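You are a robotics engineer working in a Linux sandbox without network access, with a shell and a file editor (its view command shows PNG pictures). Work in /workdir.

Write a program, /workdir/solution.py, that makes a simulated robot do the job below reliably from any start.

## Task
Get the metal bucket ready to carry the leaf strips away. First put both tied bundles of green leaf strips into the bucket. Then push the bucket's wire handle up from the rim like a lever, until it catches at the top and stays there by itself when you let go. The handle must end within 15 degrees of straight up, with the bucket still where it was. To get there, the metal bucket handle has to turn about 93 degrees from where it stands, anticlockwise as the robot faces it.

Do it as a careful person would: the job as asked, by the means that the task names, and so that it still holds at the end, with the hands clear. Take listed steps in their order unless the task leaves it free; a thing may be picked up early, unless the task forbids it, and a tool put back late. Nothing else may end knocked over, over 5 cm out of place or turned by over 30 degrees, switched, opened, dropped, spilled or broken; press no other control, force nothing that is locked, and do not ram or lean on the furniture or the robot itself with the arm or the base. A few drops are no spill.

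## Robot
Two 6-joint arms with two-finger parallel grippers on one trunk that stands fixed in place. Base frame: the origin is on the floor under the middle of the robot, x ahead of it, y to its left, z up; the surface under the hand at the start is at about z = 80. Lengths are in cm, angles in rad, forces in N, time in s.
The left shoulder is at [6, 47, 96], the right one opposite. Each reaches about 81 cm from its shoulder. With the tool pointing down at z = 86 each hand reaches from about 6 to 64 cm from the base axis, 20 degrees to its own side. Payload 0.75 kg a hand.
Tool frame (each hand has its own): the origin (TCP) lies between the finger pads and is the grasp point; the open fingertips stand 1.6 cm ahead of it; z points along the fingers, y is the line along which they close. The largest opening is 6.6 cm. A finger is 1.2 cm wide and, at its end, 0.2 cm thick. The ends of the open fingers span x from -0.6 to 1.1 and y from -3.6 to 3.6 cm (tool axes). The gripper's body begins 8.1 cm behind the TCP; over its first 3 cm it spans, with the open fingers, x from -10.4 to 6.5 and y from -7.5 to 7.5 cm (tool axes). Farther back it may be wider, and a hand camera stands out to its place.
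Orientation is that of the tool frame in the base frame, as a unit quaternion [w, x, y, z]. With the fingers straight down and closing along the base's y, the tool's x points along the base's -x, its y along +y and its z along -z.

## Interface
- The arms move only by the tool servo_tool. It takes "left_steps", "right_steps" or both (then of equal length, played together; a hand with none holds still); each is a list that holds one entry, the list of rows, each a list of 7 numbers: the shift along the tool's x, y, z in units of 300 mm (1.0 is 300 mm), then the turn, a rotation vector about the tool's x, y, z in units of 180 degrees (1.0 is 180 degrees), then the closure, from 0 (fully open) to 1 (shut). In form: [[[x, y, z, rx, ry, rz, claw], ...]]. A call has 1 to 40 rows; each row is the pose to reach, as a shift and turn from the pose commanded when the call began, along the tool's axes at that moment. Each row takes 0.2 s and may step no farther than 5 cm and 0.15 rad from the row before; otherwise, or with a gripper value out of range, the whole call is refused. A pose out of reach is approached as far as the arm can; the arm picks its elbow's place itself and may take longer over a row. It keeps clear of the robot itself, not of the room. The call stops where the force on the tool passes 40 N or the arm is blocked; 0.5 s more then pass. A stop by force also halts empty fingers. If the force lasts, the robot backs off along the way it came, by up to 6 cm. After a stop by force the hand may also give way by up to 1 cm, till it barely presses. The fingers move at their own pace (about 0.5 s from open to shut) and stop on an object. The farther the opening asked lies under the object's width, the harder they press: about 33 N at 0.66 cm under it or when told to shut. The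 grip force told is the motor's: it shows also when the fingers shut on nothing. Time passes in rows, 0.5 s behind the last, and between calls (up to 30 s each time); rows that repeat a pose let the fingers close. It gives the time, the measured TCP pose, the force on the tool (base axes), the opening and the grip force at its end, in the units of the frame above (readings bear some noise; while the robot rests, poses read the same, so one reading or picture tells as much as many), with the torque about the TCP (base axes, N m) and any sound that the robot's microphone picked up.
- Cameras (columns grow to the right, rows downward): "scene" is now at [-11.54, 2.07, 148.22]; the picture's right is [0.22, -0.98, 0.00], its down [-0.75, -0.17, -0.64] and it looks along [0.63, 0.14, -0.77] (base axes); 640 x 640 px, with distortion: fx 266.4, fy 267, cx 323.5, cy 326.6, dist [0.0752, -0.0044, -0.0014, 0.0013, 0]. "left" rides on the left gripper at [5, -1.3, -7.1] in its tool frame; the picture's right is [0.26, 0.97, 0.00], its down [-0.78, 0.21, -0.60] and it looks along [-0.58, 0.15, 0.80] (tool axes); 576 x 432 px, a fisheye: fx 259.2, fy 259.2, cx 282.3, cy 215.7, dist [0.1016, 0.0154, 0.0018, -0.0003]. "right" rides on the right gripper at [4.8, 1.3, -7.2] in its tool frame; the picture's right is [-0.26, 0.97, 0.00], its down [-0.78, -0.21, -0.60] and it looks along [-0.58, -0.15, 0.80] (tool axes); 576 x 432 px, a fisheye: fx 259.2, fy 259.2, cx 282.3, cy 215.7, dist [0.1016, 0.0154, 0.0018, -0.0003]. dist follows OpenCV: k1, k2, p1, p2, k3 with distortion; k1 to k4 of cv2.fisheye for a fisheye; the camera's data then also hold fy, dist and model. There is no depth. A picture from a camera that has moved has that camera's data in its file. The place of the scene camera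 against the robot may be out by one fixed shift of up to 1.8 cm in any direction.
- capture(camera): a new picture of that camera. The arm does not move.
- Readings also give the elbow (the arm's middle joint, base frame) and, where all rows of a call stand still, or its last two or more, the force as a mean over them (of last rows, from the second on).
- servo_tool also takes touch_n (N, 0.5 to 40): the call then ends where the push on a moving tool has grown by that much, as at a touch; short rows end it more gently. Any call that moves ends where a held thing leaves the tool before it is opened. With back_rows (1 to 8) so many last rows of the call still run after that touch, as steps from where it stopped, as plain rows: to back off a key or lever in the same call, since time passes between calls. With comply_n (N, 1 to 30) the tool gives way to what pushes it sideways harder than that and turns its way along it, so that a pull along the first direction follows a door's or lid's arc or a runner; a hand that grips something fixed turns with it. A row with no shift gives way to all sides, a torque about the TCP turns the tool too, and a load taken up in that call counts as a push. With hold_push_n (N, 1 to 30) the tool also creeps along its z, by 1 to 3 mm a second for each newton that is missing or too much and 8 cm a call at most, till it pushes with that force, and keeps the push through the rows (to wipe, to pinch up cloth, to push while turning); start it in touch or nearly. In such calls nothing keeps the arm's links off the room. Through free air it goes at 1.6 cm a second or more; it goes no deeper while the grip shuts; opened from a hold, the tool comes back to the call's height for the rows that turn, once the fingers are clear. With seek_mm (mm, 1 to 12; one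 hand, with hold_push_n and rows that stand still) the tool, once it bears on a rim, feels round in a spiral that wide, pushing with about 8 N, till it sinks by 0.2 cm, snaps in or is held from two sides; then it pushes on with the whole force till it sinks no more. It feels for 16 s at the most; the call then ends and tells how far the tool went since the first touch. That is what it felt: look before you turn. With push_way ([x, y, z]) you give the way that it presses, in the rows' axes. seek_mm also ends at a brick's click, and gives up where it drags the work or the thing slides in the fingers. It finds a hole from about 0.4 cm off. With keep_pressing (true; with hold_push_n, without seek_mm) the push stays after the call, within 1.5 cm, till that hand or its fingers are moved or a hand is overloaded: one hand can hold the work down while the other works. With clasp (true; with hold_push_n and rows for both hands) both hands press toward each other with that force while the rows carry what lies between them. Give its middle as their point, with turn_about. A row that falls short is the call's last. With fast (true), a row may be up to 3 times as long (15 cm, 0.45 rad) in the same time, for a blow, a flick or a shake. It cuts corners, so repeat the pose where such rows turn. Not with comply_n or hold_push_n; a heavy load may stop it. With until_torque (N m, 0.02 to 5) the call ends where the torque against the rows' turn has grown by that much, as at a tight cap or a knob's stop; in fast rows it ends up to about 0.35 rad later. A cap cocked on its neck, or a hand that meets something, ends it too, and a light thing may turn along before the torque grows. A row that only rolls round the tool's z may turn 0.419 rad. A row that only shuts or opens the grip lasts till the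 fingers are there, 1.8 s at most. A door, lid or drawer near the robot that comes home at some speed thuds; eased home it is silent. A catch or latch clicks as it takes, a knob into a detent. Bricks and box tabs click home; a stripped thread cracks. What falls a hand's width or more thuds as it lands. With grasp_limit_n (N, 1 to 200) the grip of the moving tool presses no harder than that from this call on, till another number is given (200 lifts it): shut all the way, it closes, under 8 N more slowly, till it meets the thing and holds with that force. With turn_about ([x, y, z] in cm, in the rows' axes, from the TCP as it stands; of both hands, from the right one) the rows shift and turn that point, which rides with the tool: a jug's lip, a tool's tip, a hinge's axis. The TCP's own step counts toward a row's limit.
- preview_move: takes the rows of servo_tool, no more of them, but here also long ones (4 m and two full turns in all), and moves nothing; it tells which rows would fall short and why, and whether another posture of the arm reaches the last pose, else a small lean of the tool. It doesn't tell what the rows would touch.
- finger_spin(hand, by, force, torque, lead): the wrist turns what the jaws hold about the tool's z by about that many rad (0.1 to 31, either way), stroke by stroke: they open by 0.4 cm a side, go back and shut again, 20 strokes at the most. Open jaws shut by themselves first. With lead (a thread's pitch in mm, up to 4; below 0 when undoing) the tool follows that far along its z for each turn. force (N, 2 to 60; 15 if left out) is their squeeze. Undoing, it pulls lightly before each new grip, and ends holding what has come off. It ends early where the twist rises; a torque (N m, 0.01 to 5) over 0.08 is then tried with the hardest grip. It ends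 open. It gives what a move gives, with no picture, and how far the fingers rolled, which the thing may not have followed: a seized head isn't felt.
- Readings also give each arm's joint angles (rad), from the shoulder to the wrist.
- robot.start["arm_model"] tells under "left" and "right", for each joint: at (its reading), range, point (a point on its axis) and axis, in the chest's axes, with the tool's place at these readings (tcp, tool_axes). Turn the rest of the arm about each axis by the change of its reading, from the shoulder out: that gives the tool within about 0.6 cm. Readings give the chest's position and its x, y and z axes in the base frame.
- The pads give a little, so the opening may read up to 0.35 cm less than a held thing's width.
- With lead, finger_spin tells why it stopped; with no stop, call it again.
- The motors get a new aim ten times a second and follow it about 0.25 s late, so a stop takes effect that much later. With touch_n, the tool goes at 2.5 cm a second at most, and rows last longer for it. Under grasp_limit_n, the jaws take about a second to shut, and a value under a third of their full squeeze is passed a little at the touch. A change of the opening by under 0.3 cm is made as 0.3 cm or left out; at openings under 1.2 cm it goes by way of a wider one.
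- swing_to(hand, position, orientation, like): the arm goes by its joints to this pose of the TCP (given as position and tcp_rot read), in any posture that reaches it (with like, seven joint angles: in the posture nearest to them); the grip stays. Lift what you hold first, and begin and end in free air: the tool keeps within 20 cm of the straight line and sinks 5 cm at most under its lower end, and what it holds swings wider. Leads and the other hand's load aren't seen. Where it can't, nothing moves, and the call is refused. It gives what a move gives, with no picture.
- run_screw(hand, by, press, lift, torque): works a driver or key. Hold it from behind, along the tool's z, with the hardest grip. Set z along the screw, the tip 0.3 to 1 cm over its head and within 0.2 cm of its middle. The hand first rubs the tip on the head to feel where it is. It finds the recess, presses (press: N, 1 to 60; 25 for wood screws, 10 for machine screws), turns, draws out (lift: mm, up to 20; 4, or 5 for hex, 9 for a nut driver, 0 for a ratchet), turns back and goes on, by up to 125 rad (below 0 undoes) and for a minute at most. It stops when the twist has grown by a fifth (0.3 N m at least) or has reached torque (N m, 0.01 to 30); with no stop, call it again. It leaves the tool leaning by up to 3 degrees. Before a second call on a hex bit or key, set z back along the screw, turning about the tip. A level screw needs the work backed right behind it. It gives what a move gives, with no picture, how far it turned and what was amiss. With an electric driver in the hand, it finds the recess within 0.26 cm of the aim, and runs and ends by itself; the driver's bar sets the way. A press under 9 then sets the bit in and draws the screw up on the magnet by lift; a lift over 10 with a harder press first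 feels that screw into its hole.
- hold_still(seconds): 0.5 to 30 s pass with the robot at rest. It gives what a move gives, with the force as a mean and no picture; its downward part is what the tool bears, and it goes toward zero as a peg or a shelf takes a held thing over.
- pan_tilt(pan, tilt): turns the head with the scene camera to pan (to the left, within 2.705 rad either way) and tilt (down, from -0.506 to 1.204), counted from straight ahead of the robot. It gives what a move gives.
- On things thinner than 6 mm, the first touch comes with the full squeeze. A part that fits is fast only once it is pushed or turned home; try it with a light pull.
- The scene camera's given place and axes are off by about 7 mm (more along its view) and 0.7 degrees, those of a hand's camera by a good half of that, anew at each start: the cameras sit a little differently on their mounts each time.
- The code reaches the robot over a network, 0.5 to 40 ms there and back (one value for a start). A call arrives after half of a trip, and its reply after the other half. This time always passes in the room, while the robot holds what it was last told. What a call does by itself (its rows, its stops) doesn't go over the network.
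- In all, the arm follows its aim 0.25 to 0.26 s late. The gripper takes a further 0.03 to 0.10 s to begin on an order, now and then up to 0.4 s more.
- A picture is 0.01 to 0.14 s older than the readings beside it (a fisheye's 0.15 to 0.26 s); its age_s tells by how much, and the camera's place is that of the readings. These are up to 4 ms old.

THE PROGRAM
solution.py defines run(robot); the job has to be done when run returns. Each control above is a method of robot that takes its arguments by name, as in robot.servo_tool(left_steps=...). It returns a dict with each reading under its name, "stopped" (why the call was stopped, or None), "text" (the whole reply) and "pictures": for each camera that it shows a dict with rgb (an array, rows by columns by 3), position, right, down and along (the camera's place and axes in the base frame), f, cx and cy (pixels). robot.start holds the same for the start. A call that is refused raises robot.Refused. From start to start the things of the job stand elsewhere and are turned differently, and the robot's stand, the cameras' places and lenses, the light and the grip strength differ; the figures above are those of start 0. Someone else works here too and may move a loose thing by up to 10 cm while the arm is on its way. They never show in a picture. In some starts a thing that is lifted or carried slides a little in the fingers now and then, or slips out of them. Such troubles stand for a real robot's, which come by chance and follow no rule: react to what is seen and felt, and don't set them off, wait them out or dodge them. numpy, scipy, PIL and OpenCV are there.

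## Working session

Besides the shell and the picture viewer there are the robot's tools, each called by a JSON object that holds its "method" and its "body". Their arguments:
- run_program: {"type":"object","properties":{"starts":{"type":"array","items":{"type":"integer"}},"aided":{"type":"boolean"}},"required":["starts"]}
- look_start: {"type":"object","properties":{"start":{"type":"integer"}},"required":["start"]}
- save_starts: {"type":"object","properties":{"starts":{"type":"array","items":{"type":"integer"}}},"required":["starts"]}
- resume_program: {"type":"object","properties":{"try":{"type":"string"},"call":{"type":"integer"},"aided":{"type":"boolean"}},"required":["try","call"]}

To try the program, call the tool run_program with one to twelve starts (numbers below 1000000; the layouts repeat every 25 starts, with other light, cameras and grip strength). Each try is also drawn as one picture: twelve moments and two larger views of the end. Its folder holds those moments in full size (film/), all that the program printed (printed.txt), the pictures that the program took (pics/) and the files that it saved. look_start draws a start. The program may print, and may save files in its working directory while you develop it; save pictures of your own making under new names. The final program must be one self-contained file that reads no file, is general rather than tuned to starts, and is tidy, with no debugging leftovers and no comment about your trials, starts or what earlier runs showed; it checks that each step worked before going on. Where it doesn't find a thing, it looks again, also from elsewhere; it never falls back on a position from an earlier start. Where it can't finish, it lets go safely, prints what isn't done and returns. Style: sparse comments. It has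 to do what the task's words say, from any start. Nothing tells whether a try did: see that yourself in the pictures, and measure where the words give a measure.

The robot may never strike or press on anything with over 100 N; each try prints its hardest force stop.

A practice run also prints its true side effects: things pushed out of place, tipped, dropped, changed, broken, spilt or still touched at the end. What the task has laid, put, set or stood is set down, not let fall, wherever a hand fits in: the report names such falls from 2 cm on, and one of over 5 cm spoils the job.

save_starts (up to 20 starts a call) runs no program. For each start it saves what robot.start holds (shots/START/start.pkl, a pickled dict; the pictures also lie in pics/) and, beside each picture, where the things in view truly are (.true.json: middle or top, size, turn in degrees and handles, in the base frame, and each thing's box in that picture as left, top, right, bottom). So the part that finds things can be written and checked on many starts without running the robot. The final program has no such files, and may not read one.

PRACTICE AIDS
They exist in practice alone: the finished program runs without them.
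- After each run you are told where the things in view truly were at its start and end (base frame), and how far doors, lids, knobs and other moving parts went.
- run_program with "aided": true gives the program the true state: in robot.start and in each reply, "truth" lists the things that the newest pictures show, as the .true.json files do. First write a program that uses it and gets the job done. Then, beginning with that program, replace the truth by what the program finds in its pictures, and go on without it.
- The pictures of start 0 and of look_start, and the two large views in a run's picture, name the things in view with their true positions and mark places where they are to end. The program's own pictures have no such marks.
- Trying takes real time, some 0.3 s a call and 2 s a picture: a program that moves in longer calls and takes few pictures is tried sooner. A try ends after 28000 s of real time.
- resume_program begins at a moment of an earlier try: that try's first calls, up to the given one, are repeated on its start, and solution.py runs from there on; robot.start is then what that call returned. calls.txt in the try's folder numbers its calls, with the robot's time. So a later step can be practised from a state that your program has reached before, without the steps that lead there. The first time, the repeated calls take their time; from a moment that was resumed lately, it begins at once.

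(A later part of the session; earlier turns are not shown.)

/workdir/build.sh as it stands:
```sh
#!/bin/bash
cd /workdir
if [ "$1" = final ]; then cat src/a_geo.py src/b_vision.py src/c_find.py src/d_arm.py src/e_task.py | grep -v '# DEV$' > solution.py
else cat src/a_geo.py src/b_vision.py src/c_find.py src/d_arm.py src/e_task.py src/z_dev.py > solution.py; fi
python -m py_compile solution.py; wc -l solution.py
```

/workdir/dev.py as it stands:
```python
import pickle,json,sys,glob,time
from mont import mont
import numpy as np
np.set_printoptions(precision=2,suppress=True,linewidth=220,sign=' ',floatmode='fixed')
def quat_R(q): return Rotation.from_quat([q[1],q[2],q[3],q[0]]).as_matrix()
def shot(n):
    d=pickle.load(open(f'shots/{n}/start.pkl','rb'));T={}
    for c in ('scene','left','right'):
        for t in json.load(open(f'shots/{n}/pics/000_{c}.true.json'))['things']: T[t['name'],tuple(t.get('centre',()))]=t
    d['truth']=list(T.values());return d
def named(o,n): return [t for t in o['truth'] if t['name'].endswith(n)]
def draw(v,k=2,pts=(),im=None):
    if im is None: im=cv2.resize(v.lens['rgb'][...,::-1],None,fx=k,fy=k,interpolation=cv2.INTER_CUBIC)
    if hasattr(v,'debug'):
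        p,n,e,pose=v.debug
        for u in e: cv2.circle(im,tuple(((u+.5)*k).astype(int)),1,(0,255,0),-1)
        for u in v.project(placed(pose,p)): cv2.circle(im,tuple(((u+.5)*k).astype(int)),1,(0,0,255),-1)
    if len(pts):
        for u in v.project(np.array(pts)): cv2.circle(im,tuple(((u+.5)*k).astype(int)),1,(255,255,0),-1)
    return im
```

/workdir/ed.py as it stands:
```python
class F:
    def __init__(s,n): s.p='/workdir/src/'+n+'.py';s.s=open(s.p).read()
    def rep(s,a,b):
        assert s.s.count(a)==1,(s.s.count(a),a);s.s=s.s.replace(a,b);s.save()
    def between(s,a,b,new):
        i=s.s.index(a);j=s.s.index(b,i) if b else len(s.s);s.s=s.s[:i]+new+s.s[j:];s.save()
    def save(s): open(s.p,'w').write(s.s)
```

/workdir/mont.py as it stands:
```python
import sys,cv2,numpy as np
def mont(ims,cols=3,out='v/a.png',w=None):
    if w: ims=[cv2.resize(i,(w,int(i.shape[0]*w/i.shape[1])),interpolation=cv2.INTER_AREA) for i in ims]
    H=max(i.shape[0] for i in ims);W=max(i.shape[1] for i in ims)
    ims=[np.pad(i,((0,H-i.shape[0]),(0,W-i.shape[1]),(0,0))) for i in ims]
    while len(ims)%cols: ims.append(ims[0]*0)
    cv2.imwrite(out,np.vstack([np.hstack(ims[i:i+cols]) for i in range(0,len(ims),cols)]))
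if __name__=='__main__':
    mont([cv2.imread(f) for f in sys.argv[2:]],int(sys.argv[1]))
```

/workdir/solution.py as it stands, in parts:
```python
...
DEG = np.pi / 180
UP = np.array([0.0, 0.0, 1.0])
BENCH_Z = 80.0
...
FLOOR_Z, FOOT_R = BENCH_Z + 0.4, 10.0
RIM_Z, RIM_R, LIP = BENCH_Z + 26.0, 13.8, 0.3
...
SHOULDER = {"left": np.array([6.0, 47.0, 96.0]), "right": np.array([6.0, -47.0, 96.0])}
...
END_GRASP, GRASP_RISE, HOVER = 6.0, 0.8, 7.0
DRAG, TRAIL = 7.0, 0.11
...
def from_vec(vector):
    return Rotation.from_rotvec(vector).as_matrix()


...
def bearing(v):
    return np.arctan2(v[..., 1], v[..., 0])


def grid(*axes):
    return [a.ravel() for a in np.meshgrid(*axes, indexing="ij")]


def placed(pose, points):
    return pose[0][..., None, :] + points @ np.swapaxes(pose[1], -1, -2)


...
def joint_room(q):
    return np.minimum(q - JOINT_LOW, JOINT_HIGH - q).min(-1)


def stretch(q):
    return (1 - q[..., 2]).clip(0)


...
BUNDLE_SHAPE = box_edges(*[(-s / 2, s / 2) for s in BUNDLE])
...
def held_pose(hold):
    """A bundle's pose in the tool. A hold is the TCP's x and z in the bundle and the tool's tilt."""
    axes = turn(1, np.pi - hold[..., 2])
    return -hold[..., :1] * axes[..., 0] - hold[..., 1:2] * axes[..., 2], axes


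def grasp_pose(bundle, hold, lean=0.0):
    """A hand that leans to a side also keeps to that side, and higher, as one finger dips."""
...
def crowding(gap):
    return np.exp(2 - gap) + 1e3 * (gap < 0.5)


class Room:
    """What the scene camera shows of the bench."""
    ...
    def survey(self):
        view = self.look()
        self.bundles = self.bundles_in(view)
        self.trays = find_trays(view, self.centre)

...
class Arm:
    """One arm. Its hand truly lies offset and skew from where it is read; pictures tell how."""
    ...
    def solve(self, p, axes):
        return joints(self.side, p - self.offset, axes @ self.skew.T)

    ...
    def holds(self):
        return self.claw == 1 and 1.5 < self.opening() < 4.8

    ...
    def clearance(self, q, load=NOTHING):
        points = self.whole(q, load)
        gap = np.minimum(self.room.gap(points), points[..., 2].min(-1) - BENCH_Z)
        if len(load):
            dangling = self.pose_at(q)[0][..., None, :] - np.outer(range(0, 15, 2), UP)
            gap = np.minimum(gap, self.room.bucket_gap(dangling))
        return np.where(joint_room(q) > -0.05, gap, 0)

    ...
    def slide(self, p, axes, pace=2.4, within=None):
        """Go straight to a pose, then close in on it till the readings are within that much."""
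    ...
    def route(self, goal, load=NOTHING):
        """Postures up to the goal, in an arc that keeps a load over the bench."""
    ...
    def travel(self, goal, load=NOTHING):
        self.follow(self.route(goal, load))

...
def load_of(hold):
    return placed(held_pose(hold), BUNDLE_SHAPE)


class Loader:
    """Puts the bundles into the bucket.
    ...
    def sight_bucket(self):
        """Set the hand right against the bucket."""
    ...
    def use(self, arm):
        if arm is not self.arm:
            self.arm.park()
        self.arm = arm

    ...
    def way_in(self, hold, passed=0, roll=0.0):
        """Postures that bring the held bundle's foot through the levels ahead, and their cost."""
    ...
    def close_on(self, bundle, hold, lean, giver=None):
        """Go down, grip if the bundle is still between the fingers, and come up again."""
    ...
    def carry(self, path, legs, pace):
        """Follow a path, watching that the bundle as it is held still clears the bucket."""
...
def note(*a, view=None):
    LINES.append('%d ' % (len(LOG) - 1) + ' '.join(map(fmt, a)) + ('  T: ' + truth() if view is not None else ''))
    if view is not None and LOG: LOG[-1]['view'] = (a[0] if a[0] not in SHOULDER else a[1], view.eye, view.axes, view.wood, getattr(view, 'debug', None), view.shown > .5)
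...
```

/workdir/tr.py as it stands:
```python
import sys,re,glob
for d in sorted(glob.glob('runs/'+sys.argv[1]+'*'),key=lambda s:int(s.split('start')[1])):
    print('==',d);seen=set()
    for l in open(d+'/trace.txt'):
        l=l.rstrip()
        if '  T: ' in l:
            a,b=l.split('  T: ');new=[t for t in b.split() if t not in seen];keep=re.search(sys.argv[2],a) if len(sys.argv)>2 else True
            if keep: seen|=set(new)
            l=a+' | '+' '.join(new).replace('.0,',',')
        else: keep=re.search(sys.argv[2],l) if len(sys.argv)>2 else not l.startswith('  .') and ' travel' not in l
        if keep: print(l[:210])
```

{"method": "run_program", "body": {"starts": [412,437,462,487,429,479], "aided": true}}

```text
start 412: the program ran to its end; ended at 221 s after 128 calls; force stops 0; side effects: none; picture: runs/043_start412/film.png
truly, at the start (base frame, cm): fresh strip bundle middle [47.2, 33.3, 81.3], turned -16.0 degrees; metal bucket middle [46.0, -2.0, 93.0], turned 0.0 degrees; fresh strip bundle middle [41.7, 23.0, 81.3], turned -170.0 degrees; metal bucket handle middle [46.0, -11.3, 103.5], turned to 93.0 degrees (shut 93.0, open -93.0)
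truly, at the end (base frame, cm): fresh strip bundle middle [46.5, 3.6, 88.4], turned -126.0 degrees; metal bucket middle [46.0, -2.0, 93.0], turned 0.0 degrees; fresh strip bundle middle [44.6, 26.2, 81.3], turned 80.0 degrees; metal bucket handle middle [46.0, -11.3, 103.5], turned to 93.0 degrees (shut 93.0, open -93.0)
truly, parts that move: metal bucket handle turns from 93 (shut) to -93 (open) degrees: 93 at the start, 93 to 93 on the way, 93 at the end; left bench drawer slides from 0 (shut) to 320 (open) mm: 0 at the start, 0 to 0 on the way, 0 at the end; part of a fresh leaf strip turns from 0 (shut) to 45 (open) degrees: -0 at the start, -0 to -0 on the way, -0 at the end; part of a fresh leaf strip turns from 0 (shut) to 45 (open) degrees: 0 at the start, 0 to 0 on the way, 0 at the end; part of a fresh leaf strip turns from 0 (shut) to 45 (open) degrees: 0 at the start, 0 to 0 on the way, 0 at the end; part of a fresh leaf strip turns from 0 (shut) to 45 (open) degrees: 0 at the start, 0 to 0 on the way, 0 at the end; middle bench drawer slides from 0 (shut) to 320 (open) mm: 0 at the start, 0 to 0 on the way, 0 at the end; part of a fresh leaf strip turns from 0 (shut) to 45 (open) degrees: -0 at the start, -0 to -0 on the way, -0 at the end
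Setback: a bundle shifted in the fingers
Setback: there is no clear way for the arm
Setback: there is no clear way for the arm
Setback: there is no clear way for the arm
Setback: there is no clear way for the arm
Setback: there is no clear way for the arm
Not done: the bundles are not both in the bucket, and the handle has not been raised.

start 437: the program ran to its end; ended at 286 s after 154 calls; force stops 0; side effects: none; picture: runs/043_start437/film.png
truly, at the start (base frame, cm): fresh strip bundle middle [47.2, 33.3, 81.3], turned -16.0 degrees; metal bucket middle [46.0, -2.0, 93.0], turned 0.0 degrees; fresh strip bundle middle [41.7, 23.0, 81.3], turned -170.0 degrees; metal bucket handle middle [46.0, -11.3, 103.5], turned to 93.0 degrees (shut 93.0, open -93.0)
truly, at the end (base frame, cm): fresh strip bundle middle [48.0, 5.2, 88.3], turned 60.0 degrees; metal bucket middle [46.1, -1.7, 93.0], turned 0.0 degrees; fresh strip bundle middle [50.3, -0.3, 88.4], turned -52.0 degrees; metal bucket handle middle [46.1, -1.6, 113.3], turned to -0.1 degrees (shut 93.0, open -93.0)
truly, parts that move: metal bucket handle turns from 93 (shut) to -93 (open) degrees: 93 at the start, -0.1 to 93 on the way, -0.1 at the end; part of a fresh leaf strip turns from 0 (shut) to 45 (open) degrees: -0 at the start, -0 to -0 on the way, -0 at the end; part of a fresh leaf strip turns from 0 (shut) to 45 (open) degrees: -0 at the start, -0 to -0 on the way, -0 at the end; left bench drawer slides from 0 (shut) to 320 (open) mm: 0 at the start, 0 to 0 on the way, 0 at the end; part of a fresh leaf strip turns from 0 (shut) to 45 (open) degrees: 0 at the start, 0 to 0 on the way, 0 at the end; part of a fresh leaf strip turns from 0 (shut)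 to 45 (open) degrees: 0 at the start, 0 to 0 on the way, 0 at the end; part of a fresh leaf strip turns from 0 (shut) to 45 (open) degrees: 0 at the start, 0 to 0 on the way, 0 at the end; part of a fresh leaf strip turns from 0 (shut) to 45 (open) degrees: -3.2 at the start, -3.2 to -3.2 on the way, -3.2 at the end
Setback: there is no clear way for the arm
Done: both bundles are in the bucket and its handle stands upright.

start 462: the program ran to its end; ended at 122 s after 71 calls; force stops 0; side effects: none; picture: runs/043_start462/film.png
truly, at the start (base frame, cm): fresh strip bundle middle [47.2, 33.3, 81.3], turned -16.0 degrees; metal bucket middle [46.0, -2.0, 93.0], turned 0.0 degrees; fresh strip bundle middle [41.7, 23.0, 81.3], turned -170.0 degrees; metal bucket handle middle [46.0, -11.3, 103.5], turned to 93.0 degrees (shut 93.0, open -93.0)
truly, at the end (base frame, cm): fresh strip bundle middle [47.9, 46.1, 81.3], turned -80.0 degrees; metal bucket middle [46.0, -2.0, 93.0], turned 0.0 degrees; fresh strip bundle middle [41.7, 23.0, 81.3], turned -170.0 degrees; metal bucket handle middle [46.0, -11.3, 103.5], turned to 93.0 degrees (shut 93.0, open -93.0)
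truly, parts that move: metal bucket handle turns from 93 (shut) to -93 (open) degrees: 93 at the start, 93 to 93 on the way, 93 at the end; part of a fresh leaf strip turns from 0 (shut) to 45 (open) degrees: -0 at the start, -0 to -0 on the way, -0 at the end; left bench drawer slides from 0 (shut) to 320 (open) mm: 0 at the start, 0 to 0 on the way, 0 at the end
Setback: there is no clear way for the arm
Setback: there is no clear way for the arm
Setback: there is no clear way for the arm
Setback: there is no clear way for the arm
Setback: there is no clear way for the arm
Not done: the bundles are not both in the bucket, and the handle has not been raised.

start 487: the program ran to its end; ended at 317 s after 170 calls; force stops 0; side effects: none; picture: runs/043_start487/film.png
truly, at the start (base frame, cm): fresh strip bundle middle [47.2, 33.3, 81.3], turned -16.0 degrees; metal bucket middle [46.0, -2.0, 93.0], turned 0.0 degrees; fresh strip bundle middle [41.7, 23.0, 81.3], turned -170.0 degrees; metal bucket handle middle [46.0, -11.3, 103.5], turned to 93.0 degrees (shut 93.0, open -93.0)
truly, at the end (base frame, cm): fresh strip bundle middle [48.0, 4.9, 88.2], turned 61.0 degrees; metal bucket middle [46.3, -1.7, 93.0], turned 1.0 degrees; fresh strip bundle middle [52.8, 1.3, 88.2], turned -142.0 degrees; metal bucket handle middle [46.3, -1.6, 113.3], turned to -0.7 degrees (shut 93.0, open -93.0)
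truly, parts that move: metal bucket handle turns from 93 (shut) to -93 (open) degrees: 93 at the start, -0.7 to 93 on the way, -0.7 at the end; part of a fresh leaf strip turns from 0 (shut) to 45 (open) degrees: -0 at the start, -0 to -0 on the way, -0 at the end; part of a fresh leaf strip turns from 0 (shut) to 45 (open) degrees: -0 at the start, -0 to -0 on the way, -0 at the end; left bench drawer slides from 0 (shut) to 320 (open) mm: 0 at the start, 0 to 0 on the way, 0 at the end; part of a fresh leaf strip turns from 0 (shut) to 45 (open) degrees: 0 at the start, 0 to 0 on the way, 0 at the end; middle bench drawer slides from 0 (shut) to 320 (open) mm: 0 at the start, 0 to 0 on the way, 0 at the end; part of a fresh leaf strip turns from 0 (shut) to 45 (open) degrees: 0 at the start, 0 to 0 on the way, 0 at the end; part of a fresh leaf strip turns from 0 (shut) to 45 (open) degrees: 0 at the start, 0 to 0 on the way, 0 at the end
Setback: there is no clear way for the arm
Done: both bundles are in the bucket and its handle stands upright.

start 429: the program ran to its end; ended at 235 s after 122 calls; force stops 0; side effects: none; picture: runs/043_start429/film.png
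truly, at the start (base frame, cm): fresh strip bundle middle [44.3, 35.5, 81.3], turned 28.0 degrees; metal bucket middle [41.0, -7.0, 93.0], turned 0.0 degrees; fresh strip bundle middle [44.3, 19.7, 81.3], turned 170.0 degrees; metal bucket handle middle [41.0, -16.3, 103.5], turned to 93.0 degrees (shut 93.0, open -93.0)
truly, at the end (base frame, cm): fresh strip bundle middle [42.7, -0.7, 88.0], turned 58.0 degrees; metal bucket middle [41.1, -6.8, 93.0], turned 1.0 degrees; fresh strip bundle middle [47.7, -4.8, 88.2], turned -135.0 degrees; metal bucket handle middle [41.1, -7.2, 113.3], turned to 2.2 degrees (shut 93.0, open -93.0)
truly, parts that move: metal bucket handle turns from 93 (shut) to -93 (open) degrees: 93 at the start, 2.2 to 93 on the way, 2.2 at the end; part of a fresh leaf strip turns from 0 (shut) to 45 (open) degrees: -0 at the start, -0 to -0 on the way, -0 at the end; left bench drawer slides from 0 (shut) to 320 (open) mm: 0 at the start, 0 to 0 on the way, 0 at the end; part of a fresh leaf strip turns from 0 (shut) to 45 (open) degrees: 0 at the start, 0 to 0 on the way, 0 at the end; middle bench drawer slides from 0 (shut) to 320 (open) mm: 0 at the start, 0 to 0 on the way, 0 at the end; part of a fresh leaf strip turns from 0 (shut) to 45 (open) degrees: 0 at the start, 0 to 0 on the way, 0 at the end; part of a fresh leaf strip turns from 0 (shut) to 45 (open) degrees: 0 at the start, 0 to 0 on the way, 0 at the end; part of a fresh leaf strip turns from 0 (shut) to 45 (open) degrees: -3.2 at the start, -3.2 to -3.2 on the way, -3.2 at the end
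Done: both bundles are in the bucket and its handle stands upright.

start 479: the program ran to its end; ended at 236 s after 125 calls; force stops 0; side effects: none; picture: runs/043_start479/film.png
truly, at the start (base frame, cm): fresh strip bundle middle [44.3, 35.5, 81.3], turned 28.0 degrees; metal bucket middle [41.0, -7.0, 93.0], turned 0.0 degrees; fresh strip bundle middle [44.3, 19.7, 81.3], turned 170.0 degrees; metal bucket handle middle [41.0, -16.3, 103.5], turned to 93.0 degrees (shut 93.0, open -93.0)
truly, at the end (base frame, cm): fresh strip bundle middle [43.3, -0.1, 88.2], turned 65.0 degrees; metal bucket middle [41.1, -6.9, 93.0], turned 0.0 degrees; fresh strip bundle middle [47.8, -4.7, 88.2], turned -141.0 degrees; metal bucket handle middle [41.1, -7.2, 113.3], turned to 2.3 degrees (shut 93.0, open -93.0)
truly, parts that move: metal bucket handle turns from 93 (shut) to -93 (open) degrees: 93 at the start, 2.3 to 93 on the way, 2.3 at the end; left bench drawer slides from 0 (shut) to 320 (open) mm: 0 at the start, 0 to 0 on the way, 0 at the end; part of a fresh leaf strip turns from 0 (shut) to 45 (open) degrees: 0 at the start, 0 to 0 on the way, 0 at the end; middle bench drawer slides from 0 (shut) to 320 (open) mm: 0 at the start, 0 to 0 on the way, 0 at the end; part of a fresh leaf strip turns from 0 (shut) to 45 (open) degrees: 0 at the start, 0 to 0 on the way, 0 at the end; part of a fresh leaf strip turns from 0 (shut) to 45 (open) degrees: 0 at the start, 0 to 0 on the way, 0 at the end; part of a fresh leaf strip turns from 0 (shut) to 45 (open) degrees: -3.2 at the start, -3.2 to -3.2 on the way, -3.2 at the end; part of a fresh leaf strip turns from 0 (shut) to 45 (open) degrees: 0 at the start, 0 to 0 on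 the way, 0 at the end
Done: both bundles are in the bucket and its handle stands upright.
```

```bash
cd /workdir; python tr.py 043_start462 "hold|travel|PRINT|hand over|way in|grasp|set down" | cut -c1-130 | head -42;  python tr.py 043_start412 "hold|travel|PRINT|hand over|way in|grasp|set down" | cut -c1-130 | sed -n '5,62p'
```

```text
== runs/043_start462
1 left travel 1.0 lack 0.0 gap 8.93
3 holds [9.1,8.09,5.94,2.68,8.99,6.23,3.81,3.3]
3 left travel 1.0 lack 0.0 gap 8.47
4 right travel 1.0 lack 0.0 gap 8.92
6 holds [6.8,4.08,2.13,1.73,7.8,2.9,2.31,1.67]
6 right travel 1.0 lack 0.0 gap 8.82
7 grasp 3.12 [46.5,32.0] 165.0 3.0 15.0 -5.0 0.0
7 left travel 1.0 lack 0.0 gap 5.06
16 hold [3.03,1.02,15.0] [2.77,1.65,19.03] 3.23 | b[46.6,33.4,87.4,-15,2,85.9] K[46,-2,93,0,0,80.0] b[41.7,23,81.3,-170,0,80.0] H9
16 way in 18.48 [0.54,3.5,26.0,45.03,12.02,1.02]
16 set down 1.6 [48.09,52.73,220.0]
16 left travel 1.0 lack 0.0 gap 4.18
23 left travel 1.0 lack 0.0 gap 8.19
25 grasp 0.41 [48.0,53.0] 217.5 6.0 35.0 0.0 0.0
25 left travel 1.0 lack 0.0 gap 5.15
34 hold [6.2,0.77,35.0] [6.2,0.94,38.96] 3.15 | b[48.3,54,88.4,41,1,87.0]
34 way in 1.74 [1.76,6.0,40.0,78.96,4.53,1.11]
34 hand over [40.08,8.0,1.57] 7.48
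34 left travel 120.0 lack 0.0 gap 4.06
36 hold [6.2,0.94,38.96] [6.22,0.98,38.77] 3.15 | b[43.3,32,109.5,-147,73,101.3]
38 hold [6.22,0.98,38.77] [6.23,0.97,38.42] 3.15 | b[40.5,9.3,112,-89,1,110.5]
39 right travel 1.0 lack 0.0 gap 0.0
39 PRINT Setback: there is no clear way for the arm
40 hold [6.23,0.97,38.42] [6.21,0.98,38.49] 3.15 | b[40.2,9.1,112.1,-89,2,110.6]
40 way in 1.73 [1.78,6.0,40.0,78.49,4.6,1.11]
40 hand over [40.08,8.0,1.57] 7.48
40 left travel 1.0 lack 0.0 gap 4.57
42 hold [6.21,0.98,38.49] [6.19,1.03,38.25] 3.15 | b[40.4,9.3,111.9,-89,1,110.5]
44 hold [6.19,1.03,38.25] [6.2,1.0,38.66] 3.15 | b[40.4,9.2,112.1,-89,1,110.6]
45 right travel 1.0 lack 0.0 gap 0.0
45 PRINT Setback: there is no clear way for the arm
46 hold [6.2,1.0,38.66] [6.23,0.99,38.48] 3.15 | b[40.3,9.2,112,-89,1,110.5]
46 way in 1.71 [1.79,6.0,40.0,78.48,4.6,1.11]
46 hand over [40.08,8.0,1.57] 7.48
46 left travel 1.0 lack 0.0 gap 4.68
48 hold [6.23,0.99,38.48] [6.23,1.0,38.34] 3.15 | b[40.3,9.2,112,-89,2,110.5]
50 hold [6.23,1.0,38.34] [6.21,1.1,38.01] 3.15 | b[40.3,9.2,112.2,-89,2,110.6]
51 right travel 1.0 lack 0.0 gap 0.0
51 PRINT Setback: there is no clear way for the arm
52 hold [6.21,1.1,38.01] [6.2,1.04,38.19] 3.15 | b[40.4,9.2,112.2,-89,1,110.7]
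52 way in 1.72 [1.77,6.0,40.0,78.19,4.62,1.11]
4 right travel 1.0 lack 0.0 gap 8.93
6 holds [6.71,4.0,3.32,1.73,7.8,2.9,2.3,1.67]
6 right travel 1.0 lack 0.0 gap 8.77
7 grasp 3.12 [45.5,33.0] 165.0 3.0 15.0 -5.0 0.0
7 left travel 1.0 lack 0.0 gap 5.06
13 grasp 1.8 [52.5,40.0] 165.0 6.0 30.0 10.0 0.0
13 left travel 1.0 lack 0.14 gap 3.86
16 grasp 3.11 [50.13,40.47] 166.81 3.0 15.0 5.0 0.0
16 left travel 1.0 lack 0.0 gap 5.01
25 hold [3.07,0.92,15.0] [2.64,1.32,14.09] 3.27 | b[50.2,40.9,88.4,-15,0,87.1] K[46,-2,93,0,0,80.0] b[41.7,23,81.3,-170,0,80.0] H9
25 way in 44.03 [0.13,1.0,16.0,30.09,16.89,0.98]
25 set down 1.53 [44.08,42.05,140.0]
25 left travel 1.0 lack 0.0 gap 2.56
32 left travel 1.0 lack 0.0 gap 7.99
34 grasp 0.68 [43.0,41.5] 142.5 6.0 40.0 0.0 0.0
34 left travel 1.0 lack 0.0 gap 5.21
43 hold [5.57,0.96,40.0] [5.57,1.03,39.46] 3.24 | b[44.4,41.9,88.1,-42,0,86.7]
43 way in 1.78 [1.74,6.0,38.0,77.46,4.67,1.08]
43 hand over [39.08,10.0,1.57] 7.66
43 left travel 120.0 lack 0.0 gap 4.72
45 hold [5.57,1.03,39.46] [6.93,1.11,80.97] 3.24 | b[42.2,27.7,103.7,-68,38,97.7]
45 PRINT Setback: a bundle shifted in the fingers
46 hold [6.93,1.11,80.97] [6.96,1.12,81.14] 3.24 | b[42.2,27.6,103.7,-68,38,97.7]
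46 way in 4.92 [1.8,0.0,10.0,91.14,9.88,0.68]
46 hand over [39.08,-2.0,1.57] 3.68
46 left travel 400.0 lack 0.0 gap 3.0
48 hold [6.96,1.12,81.14] [7.37,1.64,82.73] 3.24 | b[41.9,7,123.5,-78,10,121.8]
50 hold [7.37,1.64,82.73] [7.7,1.52,95.02] 3.24 | b[39.2,-2.2,110.9,-90,1,109.5]
51 right travel 1.0 lack 0.0 gap 11.76
61 left travel 1.0 lack 0.0 gap 5.36
64 hold [6.21,0.79,40.0] [6.25,0.63,38.39] 3.03 | b[37.3,-3.4,125.8,-95,11,123.0]
64 way in 1.66 [1.82,6.5,40.0,78.39,4.48,1.08]
64 right travel 1.0 lack 0.0 gap 5.71
66 hold [6.25,0.63,38.39] [6.3,0.53,37.18] 3.03 | b[43.6,-0.6,118.8,-125,120,111.2]
69 hold [6.3,0.53,37.18] [6.28,0.48,38.08] 3.03 | b[43.6,-0.9,108.3,-128,103,100.2]
71 hold [6.28,0.48,38.08] [6.3,0.29,39.72] 3.03 | b[44.8,1.2,99.8,-133,96,91.7]
73 hold [6.3,0.29,39.72] [6.28,0.15,41.42] 3.03 | b[46.2,3.1,91.9,-139,95,83.8]
76 hold [6.28,0.15,41.42] [6.27,0.05,42.29] 3.03 | b[46.1,3.5,88.5,-171,92,80.4]
80 right travel 1.0 lack 0.0 gap 5.79
82 grasp 2.11 [40.0,23.0] 187.5 6.0 30.0 -5.0 0.0
82 left travel 1.0 lack 0.0 gap 5.11
91 hold [5.98,0.85,30.0] [5.96,1.11,38.49] 3.33 | b[46.5,3.6,88.4,-126,90,80.4] b[41.6,23.2,87.9,-167,1,86.5]
91 way in 1.57 [1.95,6.0,40.0,78.49,4.43,1.13]
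91 hand over [39.1,10.0,1.57] 7.62
91 left travel 120.0 lack 0.0 gap 4.13
93 hold [5.96,1.11,38.49] [5.98,1.07,40.11] 3.24 | b[39.4,19,115.5,3,72,107.3]
95 hold [5.98,1.07,40.11] [6.05,1.05,40.36] 3.24 | b[39.7,9.7,112.1,91,2,110.6]
96 right travel 1.0 lack 0.0 gap 0.0
96 PRINT Setback: there is no clear way for the arm
97 hold [6.05,1.05,40.36] [6.01,1.05,40.36] 3.24 | b[39.9,10,112.3,92,3,110.6]
97 way in 1.51 [2.01,6.0,38.0,78.36,4.53,1.08]
97 hand over [39.1,10.0,1.57] 7.62
97 left travel 1.0 lack 0.0 gap 5.0
99 hold [6.01,1.05,40.36] [6.04,1.06,40.3] 3.24 | b[39.8,10.1,112.2,92,3,110.5]
101 hold [6.04,1.06,40.3] [5.98,1.04,40.36] 3.24 | b[39.7,9.8,112.1,91,4,110.3]
102 right travel 1.0 lack 0.0 gap 0.0
102 PRINT Setback: there is no clear way for the arm
103 hold [5.98,1.04,40.36] [6.05,1.11,40.23] 3.24 | b[39.9,10,112.5,92,3,110.8]
```

```bash
cd /workdir && cat > t42.py <<'EOF'
exec(open('solution.py').read()+open('dev.py').read())
class Fake:
    def __init__(s,n): s.start=shot(n)
    def capture(s,camera): return s.start
r=Fake(12);room=Room(r);room.survey();A={s:Arm(r,room,s) for s in SHOULDER};room.centre=np.array([46,-2,0.])
rise=(RIM_Z+5-BENCH_Z)*UP
np.set_printoptions(formatter={'float':lambda v:'%4.1f'%v})
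for side,end,h in (('left',0,[6.2,1,39*DEG]),('right',np.pi,[6,.8,40*DEG])):
    arm=A[side];h=np.array(h);print(side)
    for x in (46,42,38,34,30,26):
        spots=np.stack(grid([x],range(-10,11,4),np.pi/2),-1)
        p,ax=grasp_pose(spots+end*UP,h);q=arm.solve(p+rise,ax)
        print(x,'gap',arm.clearance(q,load_of(h)),'q2',q[:,2],'q2h',arm.solve(p+rise+7*UP,ax)[:,2],'q4',q[:,4])
EOF
python t42.py; python tr.py 043_start462 "align|scene" | head -3 | cut -c1-80
```

```text
left
46 gap [ 0.0  0.0  5.9  1.9  0.4  4.4] q2 [ 0.4  0.4  0.5  0.8  1.0  1.1] q2h [ 0.4  0.4  0.4  0.4  0.4  0.6] q4 [ 1.5  1.6  1.6  1.5  1.5  1.5]
42 gap [ 0.0  5.0  4.7  1.2  1.0  4.8] q2 [ 0.4  0.6  0.9  1.0  1.2  1.3] q2h [ 0.4  0.4  0.4  0.5  0.8  0.9] q4 [ 1.5  1.5  1.4  1.4  1.4  1.4]
38 gap [ 3.9  3.8  2.0 -0.3  2.5  5.0] q2 [ 0.5  0.9  1.1  1.2  1.3  1.4] q2h [ 0.4  0.4  0.6  0.8  1.0  1.1] q4 [ 1.4  1.3  1.3  1.3  1.3  1.3]
34 gap [ 0.0 -0.0 -0.3  2.0  4.8  5.0] q2 [ 0.8  1.1  1.2  1.4  1.5  1.6] q2h [ 0.4  0.6  0.9  1.0  1.2  1.3] q4 [ 1.3  1.2  1.2  1.2  1.2  1.3]
30 gap [ 2.3  2.4  3.4  5.1  5.1  5.2] q2 [ 1.0  1.2  1.4  1.5  1.6  1.7] q2h [ 0.4  0.8  1.0  1.2  1.3  1.4] q4 [ 1.2  1.2  1.2  1.2  1.2  1.2]
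26 gap [ 6.3  6.3  6.8  6.8  6.8  7.1] q2 [ 1.1  1.3  1.5  1.6  1.7  1.8] q2h [ 0.7  1.0  1.1  1.3  1.4  1.5] q4 [ 1.2  1.1  1.1  1.1  1.1  1.2]
right
46 gap [ 0.3  2.1  6.1  5.1  0.0  0.0] q2 [ 1.1  1.0  0.8  0.5  0.4  0.4] q2h [ 0.7  0.4  0.4  0.4  0.4  0.4] q4 [ 1.4  1.4  1.4  1.5  1.5  1.5]
42 gap [ 0.8  1.4  4.9  5.0  5.0  0.0] q2 [ 1.3  1.2  1.1  0.9  0.6  0.4] q2h [ 0.9  0.8  0.6  0.4  0.4  0.4] q4 [ 1.4  1.4  1.3  1.4  1.4  1.5]
38 gap [ 2.4 -0.4  2.1  3.9  3.9  2.1] q2 [ 1.5  1.4  1.2  1.1  0.9  0.6] q2h [ 1.1  1.0  0.9  0.6  0.4  0.4] q4 [ 1.3  1.3  1.3  1.3  1.3  1.4]
34 gap [ 4.7  1.9 -0.3 -0.0 -0.0 -0.3] q2 [ 1.6  1.5  1.4  1.2  1.1  0.9] q2h [ 1.3  1.2  1.1  0.9  0.6  0.4] q4 [ 1.3  1.2  1.2  1.2  1.2  1.3]
30 gap [ 5.1  5.1  3.3  2.4  2.4  3.3] q2 [ 1.7  1.6  1.5  1.4  1.2  1.0] q2h [ 1.4  1.3  1.2  1.1  0.8  0.5] q4 [ 1.2  1.2  1.1  1.1  1.1  1.2]
26 gap [ 6.8  6.8  6.7  6.3  6.3  7.0] q2 [ 1.8  1.7  1.6  1.5  1.3  1.1] q2h [ 1.5  1.4  1.3  1.2  1.0  0.7] q4 [ 1.2  1.1  1.1  1.1  1.1  1.1]
== runs/043_start462
1 scene [46.09,-3.27,0.75] [0.81,0.93]
3 left align [-0.14,-1.28,0.02] [0.76,-1.05,-0.41] 0.94 | b[47.2,33.3,81.3,-16,0
```

```bash
cd /workdir && cat > /tmp/e.py <<'EOF'
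from ed import F
a=F('a_geo')
a.rep("DRAG, TRAIL = 7.0, 0.11\n","DRAG, TRAIL = 7.0, 0.11\nALOFT = (RIM_Z + 5 - BENCH_Z) * UP\n")
e=F('e_task')
e.rep('''def load_of(hold):
    return placed(held_pose(hold), BUNDLE_SHAPE)
''','''def load_of(hold):
    return placed(held_pose(hold), BUNDLE_SHAPE)


def grasp_aloft(bundle, hold):
    p, axes = grasp_pose(bundle, hold)
    return p + ALOFT, axes
''')
e.between("        choices = []\n","        self.sighted = self.room.centre\n",'''        choices = []
        for arm in (self.picker, self.helper):
            self.use(arm)
            self.sight_bucket()
            self.placer = arm
            costs = np.array([self.way_in(hold)[1] for hold in holds])
            best = holds[costs.argmin()]
            passing = self.meeting(self.picker, best, arm, best)[1] if arm is self.helper else 0
            choices.append((costs.min() + 0.25 * passing, arm, costs))
            note("holds", costs, passing)  # DEV
            if costs.min() < 2:
                break
        _, self.placer, costs = min(choices, key=lambda choice: choice[0])
''')
e.between("    def hand_over(self, taker):","        try:\n            self.close_on(spot",'''    def meeting(self, giver, given, taker, taken):
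        """Where a bundle best changes hands, if possible over the bench, and the cost of that."""
        back, y, yaw = grid(range(0, 25, 2), range(-10, 11, 2),
                            bearing(SHOULDER[giver.side] - SHOULDER[taker.side]))
        spots, cost = np.c_[self.room.centre[0] - back, y, yaw], 0.1 * back + 5 * (back > FOOT_R)
        for arm, end, hold in ((giver, 0, given), (taker, np.pi, taken)):
            p, axes = grasp_aloft(spots + end * UP, hold)
            above = arm.solve(p + HOVER * UP, axes)
            cost += (crowding(arm.clearance(arm.solve(p, axes), load_of(hold)) - 1)
                     + 10 * stretch(above) + 100 * (joint_room(above) < 0.05))
        return spots[cost.argmin()], cost.min()

    def hand_over(self, taker):
        """Hold the bundle out level. The other hand takes its free end as if off a raised bench."""
        giver, hold = self.arm, self.end_holds[self.hold_costs.argmin()]
        taker.offset = self.offsets[taker]
        spot = self.meeting(giver, self.hold, taker, hold)[0]
        note("hand over", *self.meeting(giver, self.hold, taker, hold))  # DEV
        self.carry(giver.route(giver.solve(*grasp_aloft(spot, self.hold)), load_of(self.hold)), 2, 2.4)
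        giver.slide(*grasp_aloft(spot, self.hold), within=0.4)
        p, axes = grasp_aloft(spot + np.pi * UP, hold)
        taker.travel(taker.solve(p + HOVER * UP, axes))
        self.arm, taker.offset = taker, taker.offset - ALOFT
''')
EOF
PYTHONPATH=. python /tmp/e.py && ./build.sh && cat > t43.py <<'EOF'
exec(open('solution.py').read()+open('dev.py').read())
class Fake:
    def __init__(s,n): s.start=shot(n)
    def capture(s,camera): return s.start
rng=np.random.default_rng(1)
for n,K in ((12,(46,-2)),(4,(41,-7)),(14,(41,-12)),(12,(46,-7)),(12,(46,-12)),(0,(36,-12)),(0,(36,-17))):
    r=Fake(n);room=Room(r);room.survey();A={s:Arm(r,room,s) for s in SHOULDER};L=Loader(A['left'],A['right']);out=[]
    for t in (25,32,39,46,60,85,110):
        room.centre=np.r_[K,0.]+rng.normal(size=3)*[1,1,0]
        for a in A.values(): a.offset=room.centre-np.r_[K,0]+rng.normal(size=3)*.5;a.skew=from_vec(rng.normal(size=3)*2*DEG)
        h=np.array([6.2,1,t*DEG]);g=np.array([6,.8,40*DEG]);s,c=L.meeting(A['left'],h,A['right'],g);ok=''
        try:
            p,ax=grasp_aloft(s+np.pi*UP,g);A['right'].route(A['right'].solve(p+HOVER*UP,ax))
            A['left'].route(A['left'].solve(*grasp_aloft(s,h)),load_of(h))
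        except Trouble: ok='FAIL'
        out.append('t%d:%d,%d c%.1f%s'%(t,round(s[0]-room.centre[0]),s[1],c,ok))
    print(K,' '.join(out))
EOF
python t43.py
```

```text
1388 solution.py
(46, -2) t25:-20,6 c7.1 t32:-20,0 c7.1 t39:-18,-4 c7.0 t46:-6,-2 c5.9 t60:-6,-2 c4.7 t85:-6,-2 c4.5 t110:-20,4 c7.1
(41, -7) t25:-8,2 c4.7 t32:-8,2 c4.8 t39:-8,2 c2.9 t46:-8,2 c3.0 t60:-4,-6 c1.1 t85:0,-6 c0.6 t110:-8,4 c2.5
(41, -12) t25:-10,6 c5.3 t32:-6,-2 c4.6 t39:-6,0 c3.3 t46:-6,-2 c2.0 t60:-6,-2 c1.6 t85:-2,-10 c0.7 t110:-6,-2 c1.3
(46, -7) t25:-20,2 c7.0 t32:-18,4 c7.0 t39:-18,4 c7.0 t46:-8,2 c6.8 t60:-6,-6 c4.5 t85:-6,-6 c3.8 t110:-8,2 c6.4
(46, -12) t25:-18,4 c6.8 t32:-18,4 c6.9 t39:-16,4 c6.8 t46:-8,-2 c4.2 t60:-8,-2 c3.1 t85:-4,-10 c1.9 t110:-8,-4 c4.3
(36, -12) t25:-10,8 c3.5 t32:-4,2 c0.9 t39:-4,2 c1.1 t46:-2,2 c0.5 t60:-4,-2 c1.0 t85:0,-10 c0.4 t110:-4,0 c0.7
(36, -17) t25:-10,6 c1.3 t32:-10,2 c1.7 t39:-10,4 c1.1 t46:-2,-4 c1.0 t60:0,-4 c0.4 t85:0,-4 c0.4 t110:0,-2 c0.3
```

```bash
cd /workdir; python tr.py 043 "inside" | cut -c1-50 | tr '\n' ' '
```

```text
== runs/043_start412 == runs/043_start429 102 inside 71.0 [9.59,13.16] 0.97 | b[42.7,-0.8,88 == runs/043_start437 130 inside 62.5 [11.03,11.03] 0.98 | b[47.9,4.8,88 == runs/043_start462 == runs/043_start479 105 inside 75.5 [9.9,14.14] 0.99 | b[43.2,-0.2,88. == runs/043_start487 147 inside 73.25 [10.04,13.03] 0.96 | b[47.8,4.6,8 
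```

{"method": "run_program", "body": {"starts": [412,462,429,504,439,464], "aided": true}}

```text
start 412: the program ran to its end; ended at 237 s after 136 calls; force stops 0; side effects: none; picture: runs/044_start412/film.png
truly, at the start (base frame, cm): fresh strip bundle middle [47.2, 33.3, 81.3], turned -16.0 degrees; metal bucket middle [46.0, -2.0, 93.0], turned 0.0 degrees; fresh strip bundle middle [41.7, 23.0, 81.3], turned -170.0 degrees; metal bucket handle middle [46.0, -11.3, 103.5], turned to 93.0 degrees (shut 93.0, open -93.0)
truly, at the end (base frame, cm): fresh strip bundle middle [52.6, -5.2, 88.3], turned -35.0 degrees; metal bucket middle [46.2, -1.9, 93.0], turned 1.0 degrees; fresh strip bundle middle [47.5, -8.9, 88.3], turned -57.0 degrees; metal bucket handle middle [46.1, -1.7, 113.3], turned to -0.8 degrees (shut 93.0, open -93.0)
truly, parts that move: metal bucket handle turns from 93 (shut) to -93 (open) degrees: 93 at the start, -0.8 to 93 on the way, -0.8 at the end; left bench drawer slides from 0 (shut) to 320 (open) mm: 0 at the start, 0 to 0 on the way, 0 at the end; part of a fresh leaf strip turns from 0 (shut) to 45 (open) degrees: -0 at the start, -0 to -0 on the way, -0 at the end; part of a fresh leaf strip turns from 0 (shut) to 45 (open) degrees: -0 at the start, -0 to -0 on the way, -0 at the end; part of a fresh leaf strip turns from 0 (shut) to 45 (open) degrees: 0 at the start, 0 to 0 on the way, 0 at the end; part of a fresh leaf strip turns from 0 (shut) to 45 (open) degrees: 0 at the start, 0 to 0 on the way, 0 at the end; part of a fresh leaf strip turns from 0 (shut) to 45 (open) degrees: 0 at the start, 0 to 0 on the way, 0 at the end; part of a fresh leaf strip turns from 0 (shut) to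 45 (open) degrees: 0 at the start, 0 to 0 on the way, 0 at the end
Done: both bundles are in the bucket and its handle stands upright.

start 462: the program ran to its end; ended at 199 s after 123 calls; force stops 0; side effects: none; picture: runs/044_start462/film.png
truly, at the start (base frame, cm): fresh strip bundle middle [47.2, 33.3, 81.3], turned -16.0 degrees; metal bucket middle [46.0, -2.0, 93.0], turned 0.0 degrees; fresh strip bundle middle [41.7, 23.0, 81.3], turned -170.0 degrees; metal bucket handle middle [46.0, -11.3, 103.5], turned to 93.0 degrees (shut 93.0, open -93.0)
truly, at the end (base frame, cm): fresh strip bundle middle [50.4, -2.7, 88.4], turned 77.0 degrees; metal bucket middle [46.2, -1.7, 93.0], turned 1.0 degrees; fresh strip bundle middle [47.7, -8.9, 88.3], turned -63.0 degrees; metal bucket handle middle [46.1, -1.7, 113.3], turned to -0.1 degrees (shut 93.0, open -93.0)
truly, parts that move: metal bucket handle turns from 93 (shut) to -93 (open) degrees: 93 at the start, -0.1 to 93 on the way, -0.1 at the end; part of a fresh leaf strip turns from 0 (shut) to 45 (open) degrees: -0 at the start, -0 to -0 on the way, -0 at the end; left bench drawer slides from 0 (shut) to 320 (open) mm: 0 at the start, 0 to 0 on the way, 0 at the end; part of a fresh leaf strip turns from 0 (shut) to 45 (open) degrees: -0 at the start, -0 to -0 on the way, -0 at the end; part of a fresh leaf strip turns from 0 (shut) to 45 (open) degrees: -0 at the start, -0 to -0 on the way, -0 at the end; part of a fresh leaf strip turns from 0 (shut) to 45 (open) degrees: 0 at the start, 0 to 0 on the way, 0 at the end; part of a fresh leaf strip turns from 0 (shut) to 45 (open) degrees: 0 at the start, 0 to 0 on the way, 0 at the end; part of a fresh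 leaf strip turns from 0 (shut) to 45 (open) degrees: 0 at the start, 0 to 0 on the way, 0 at the end
Done: both bundles are in the bucket and its handle stands upright.

start 429: the program ran to its end; ended at 227 s after 119 calls; force stops 0; side effects: none; picture: runs/044_start429/film.png
truly, at the start (base frame, cm): fresh strip bundle middle [44.3, 35.5, 81.3], turned 28.0 degrees; metal bucket middle [41.0, -7.0, 93.0], turned 0.0 degrees; fresh strip bundle middle [44.3, 19.7, 81.3], turned 170.0 degrees; metal bucket handle middle [41.0, -16.3, 103.5], turned to 93.0 degrees (shut 93.0, open -93.0)
truly, at the end (base frame, cm): fresh strip bundle middle [43.2, -1.0, 87.9], turned 64.0 degrees; metal bucket middle [41.1, -6.8, 93.0], turned 0.0 degrees; fresh strip bundle middle [47.5, -4.7, 88.1], turned -139.0 degrees; metal bucket handle middle [41.1, -7.2, 113.3], turned to 2.6 degrees (shut 93.0, open -93.0)
truly, parts that move: metal bucket handle turns from 93 (shut) to -93 (open) degrees: 93 at the start, 2.6 to 93 on the way, 2.6 at the end; part of a fresh leaf strip turns from 0 (shut) to 45 (open) degrees: -0 at the start, -0 to -0 on the way, 0 at the end; left bench drawer slides from 0 (shut) to 320 (open) mm: 0 at the start, 0 to 0 on the way, 0 at the end; part of a fresh leaf strip turns from 0 (shut) to 45 (open) degrees: 0 at the start, 0 to 0 on the way, 0 at the end; middle bench drawer slides from 0 (shut) to 320 (open) mm: 0 at the start, 0 to 0 on the way, 0 at the end; part of a fresh leaf strip turns from 0 (shut) to 45 (open) degrees: 0 at the start, 0 to 0 on the way, 0 at the end; part of a fresh leaf strip turns from 0 (shut) to 45 (open) degrees: 0 at the start, 0 to 0 on the way, 0 at the end; part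 of a fresh leaf strip turns from 0 (shut) to 45 (open) degrees: -3.2 at the start, -3.2 to -3.2 on the way, -3.2 at the end
Done: both bundles are in the bucket and its handle stands upright.

start 504: the program ran to its end; ended at 233 s after 126 calls; force stops 0; side effects: none; picture: runs/044_start504/film.png
truly, at the start (base frame, cm): fresh strip bundle middle [44.3, 35.5, 81.3], turned 28.0 degrees; metal bucket middle [41.0, -7.0, 93.0], turned 0.0 degrees; fresh strip bundle middle [44.3, 19.7, 81.3], turned 170.0 degrees; metal bucket handle middle [41.0, -16.3, 103.5], turned to 93.0 degrees (shut 93.0, open -93.0)
truly, at the end (base frame, cm): fresh strip bundle middle [38.6, -0.6, 88.4], turned 150.0 degrees; metal bucket middle [41.1, -6.7, 93.0], turned 0.0 degrees; fresh strip bundle middle [45.2, -6.4, 88.4], turned -38.0 degrees; metal bucket handle middle [41.1, -7.1, 113.3], turned to 2.5 degrees (shut 93.0, open -93.0)
truly, parts that move: metal bucket handle turns from 93 (shut) to -93 (open) degrees: 93 at the start, 2.5 to 93 on the way, 2.5 at the end; left bench drawer slides from 0 (shut) to 320 (open) mm: 0 at the start, 0 to 0 on the way, 0 at the end; part of a fresh leaf strip turns from 0 (shut) to 45 (open) degrees: 0 at the start, 0 to 0 on the way, 0 at the end; middle bench drawer slides from 0 (shut) to 320 (open) mm: 0 at the start, 0 to 0 on the way, 0 at the end; part of a fresh leaf strip turns from 0 (shut) to 45 (open) degrees: 0 at the start, 0 to 0 on the way, 0 at the end; part of a fresh leaf strip turns from 0 (shut) to 45 (open) degrees: 0 at the start, 0 to 0 on the way, 0 at the end; part of a fresh leaf strip turns from 0 (shut) to 45 (open) degrees: -3.2 at the start, -3.2 to -3.2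 on the way, -3.2 at the end; part of a fresh leaf strip turns from 0 (shut) to 45 (open) degrees: 0 at the start, 0 to 0 on the way, 0 at the end
Done: both bundles are in the bucket and its handle stands upright.

start 439: the program ran to its end; ended at 235 s after 122 calls; force stops 0; side effects: none; picture: runs/044_start439/film.png
truly, at the start (base frame, cm): fresh strip bundle middle [38.8, 31.1, 81.3], turned 174.0 degrees; metal bucket middle [41.0, -12.0, 93.0], turned 0.0 degrees; fresh strip bundle middle [42.9, 12.6, 81.3], turned -174.0 degrees; metal bucket handle middle [41.0, -21.3, 103.5], turned to 93.0 degrees (shut 93.0, open -93.0); part of a fresh leaf strip middle [57.2, -42.3, 80.4], turned to -3.8 degrees (shut 0.0, open 45.0)
truly, at the end (base frame, cm): fresh strip bundle middle [42.4, -5.8, 88.0], turned -127.0 degrees; metal bucket middle [41.1, -11.9, 93.0], turned 0.0 degrees; fresh strip bundle middle [47.2, -9.7, 88.1], turned -143.0 degrees; metal bucket handle middle [41.1, -12.0, 113.3], turned to 1.0 degrees (shut 93.0, open -93.0); part of a fresh leaf strip middle [57.2, -42.3, 80.4], turned to -3.8 degrees (shut 0.0, open 45.0); part of a fresh leaf strip middle [57.1, -40.9, 80.2], turned to -3.8 degrees (shut 0.0, open 45.0)
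truly, parts that move: metal bucket handle turns from 93 (shut) to -93 (open) degrees: 93 at the start, 1 to 93 on the way, 1 at the end; part of a fresh leaf strip turns from 0 (shut) to 45 (open) degrees: -3.8 at the start, -3.8 to -0 on the way, -3.8 at the end; left bench drawer slides from 0 (shut) to 320 (open) mm: 0 at the start, 0 to 0 on the way, 0 at the end; middle bench drawer slides from 0 (shut) to 320 (open) mm: 0 at the start, 0 to 0 on the way, 0 at the end; part of a fresh leaf strip turns from 0 (shut) to 45 (open) degrees: -3.2 at the start, -3.2 to -3.2 on the way, -3.2 at the end; part of a fresh leaf strip turns from 0 (shut) to 45 (open) degrees: -3.8 at the start, -3.8 to -3.8 on the way, -3.8 at the end; part of a fresh leaf strip turns from 0 (shut) to 45 (open) degrees: -3.8 at the start, -3.8 to -3.8 on the way, -3.8 at the end; part of a fresh leaf strip turns from 0 (shut) to 45 (open) degrees: -1.9 at the start, -1.9 to -1.9 on the way, -1.9 at the end
Done: both bundles are in the bucket and its handle stands upright.

start 464: the program ran to its end; ended at 227 s after 119 calls; force stops 0; side effects: none; picture: runs/044_start464/film.png
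truly, at the start (base frame, cm): fresh strip bundle middle [38.8, 31.1, 81.3], turned 174.0 degrees; metal bucket middle [41.0, -12.0, 93.0], turned 0.0 degrees; fresh strip bundle middle [42.9, 12.6, 81.3], turned -174.0 degrees; metal bucket handle middle [41.0, -21.3, 103.5], turned to 93.0 degrees (shut 93.0, open -93.0); part of a fresh leaf strip middle [57.2, -42.3, 80.4], turned to -3.8 degrees (shut 0.0, open 45.0)
truly, at the end (base frame, cm): fresh strip bundle middle [42.6, -5.4, 88.1], turned -123.0 degrees; metal bucket middle [41.1, -11.8, 93.0], turned 0.0 degrees; fresh strip bundle middle [46.5, -9.4, 87.8], turned -146.0 degrees; metal bucket handle middle [41.1, -12.0, 113.3], turned to 1.2 degrees (shut 93.0, open -93.0); part of a fresh leaf strip middle [57.2, -42.3, 80.4], turned to -3.8 degrees (shut 0.0, open 45.0)
truly, parts that move: metal bucket handle turns from 93 (shut) to -93 (open) degrees: 93 at the start, 1.2 to 93 on the way, 1.2 at the end; part of a fresh leaf strip turns from 0 (shut) to 45 (open) degrees: -3.8 at the start, -3.8 to -0 on the way, -3.8 at the end; left bench drawer slides from 0 (shut) to 320 (open) mm: 0 at the start, 0 to 0 on the way, 0 at the end; middle bench drawer slides from 0 (shut) to 320 (open) mm: 0 at the start, 0 to 0 on the way, 0 at the end; part of a fresh leaf strip turns from 0 (shut) to 45 (open) degrees: -3.2 at the start, -3.2 to -3.2 on the way, -3.2 at the end; part of a fresh leaf strip turns from 0 (shut) to 45 (open) degrees: -3.8 at the start, -3.8 to -3.8 on the way, -3.8 at the end; part of a fresh leaf strip turns from 0 (shut) to 45 (open) degrees: -3.8 at the start, -3.8 to -3.8 on the way, -3.8 at the end; part of a fresh leaf strip turns from 0 (shut) to 45 (open) degrees: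 -2.5 at the start, -2.5 to -2.5 on the way, -2.5 at the end
Done: both bundles are in the bucket and its handle stands upright.
```

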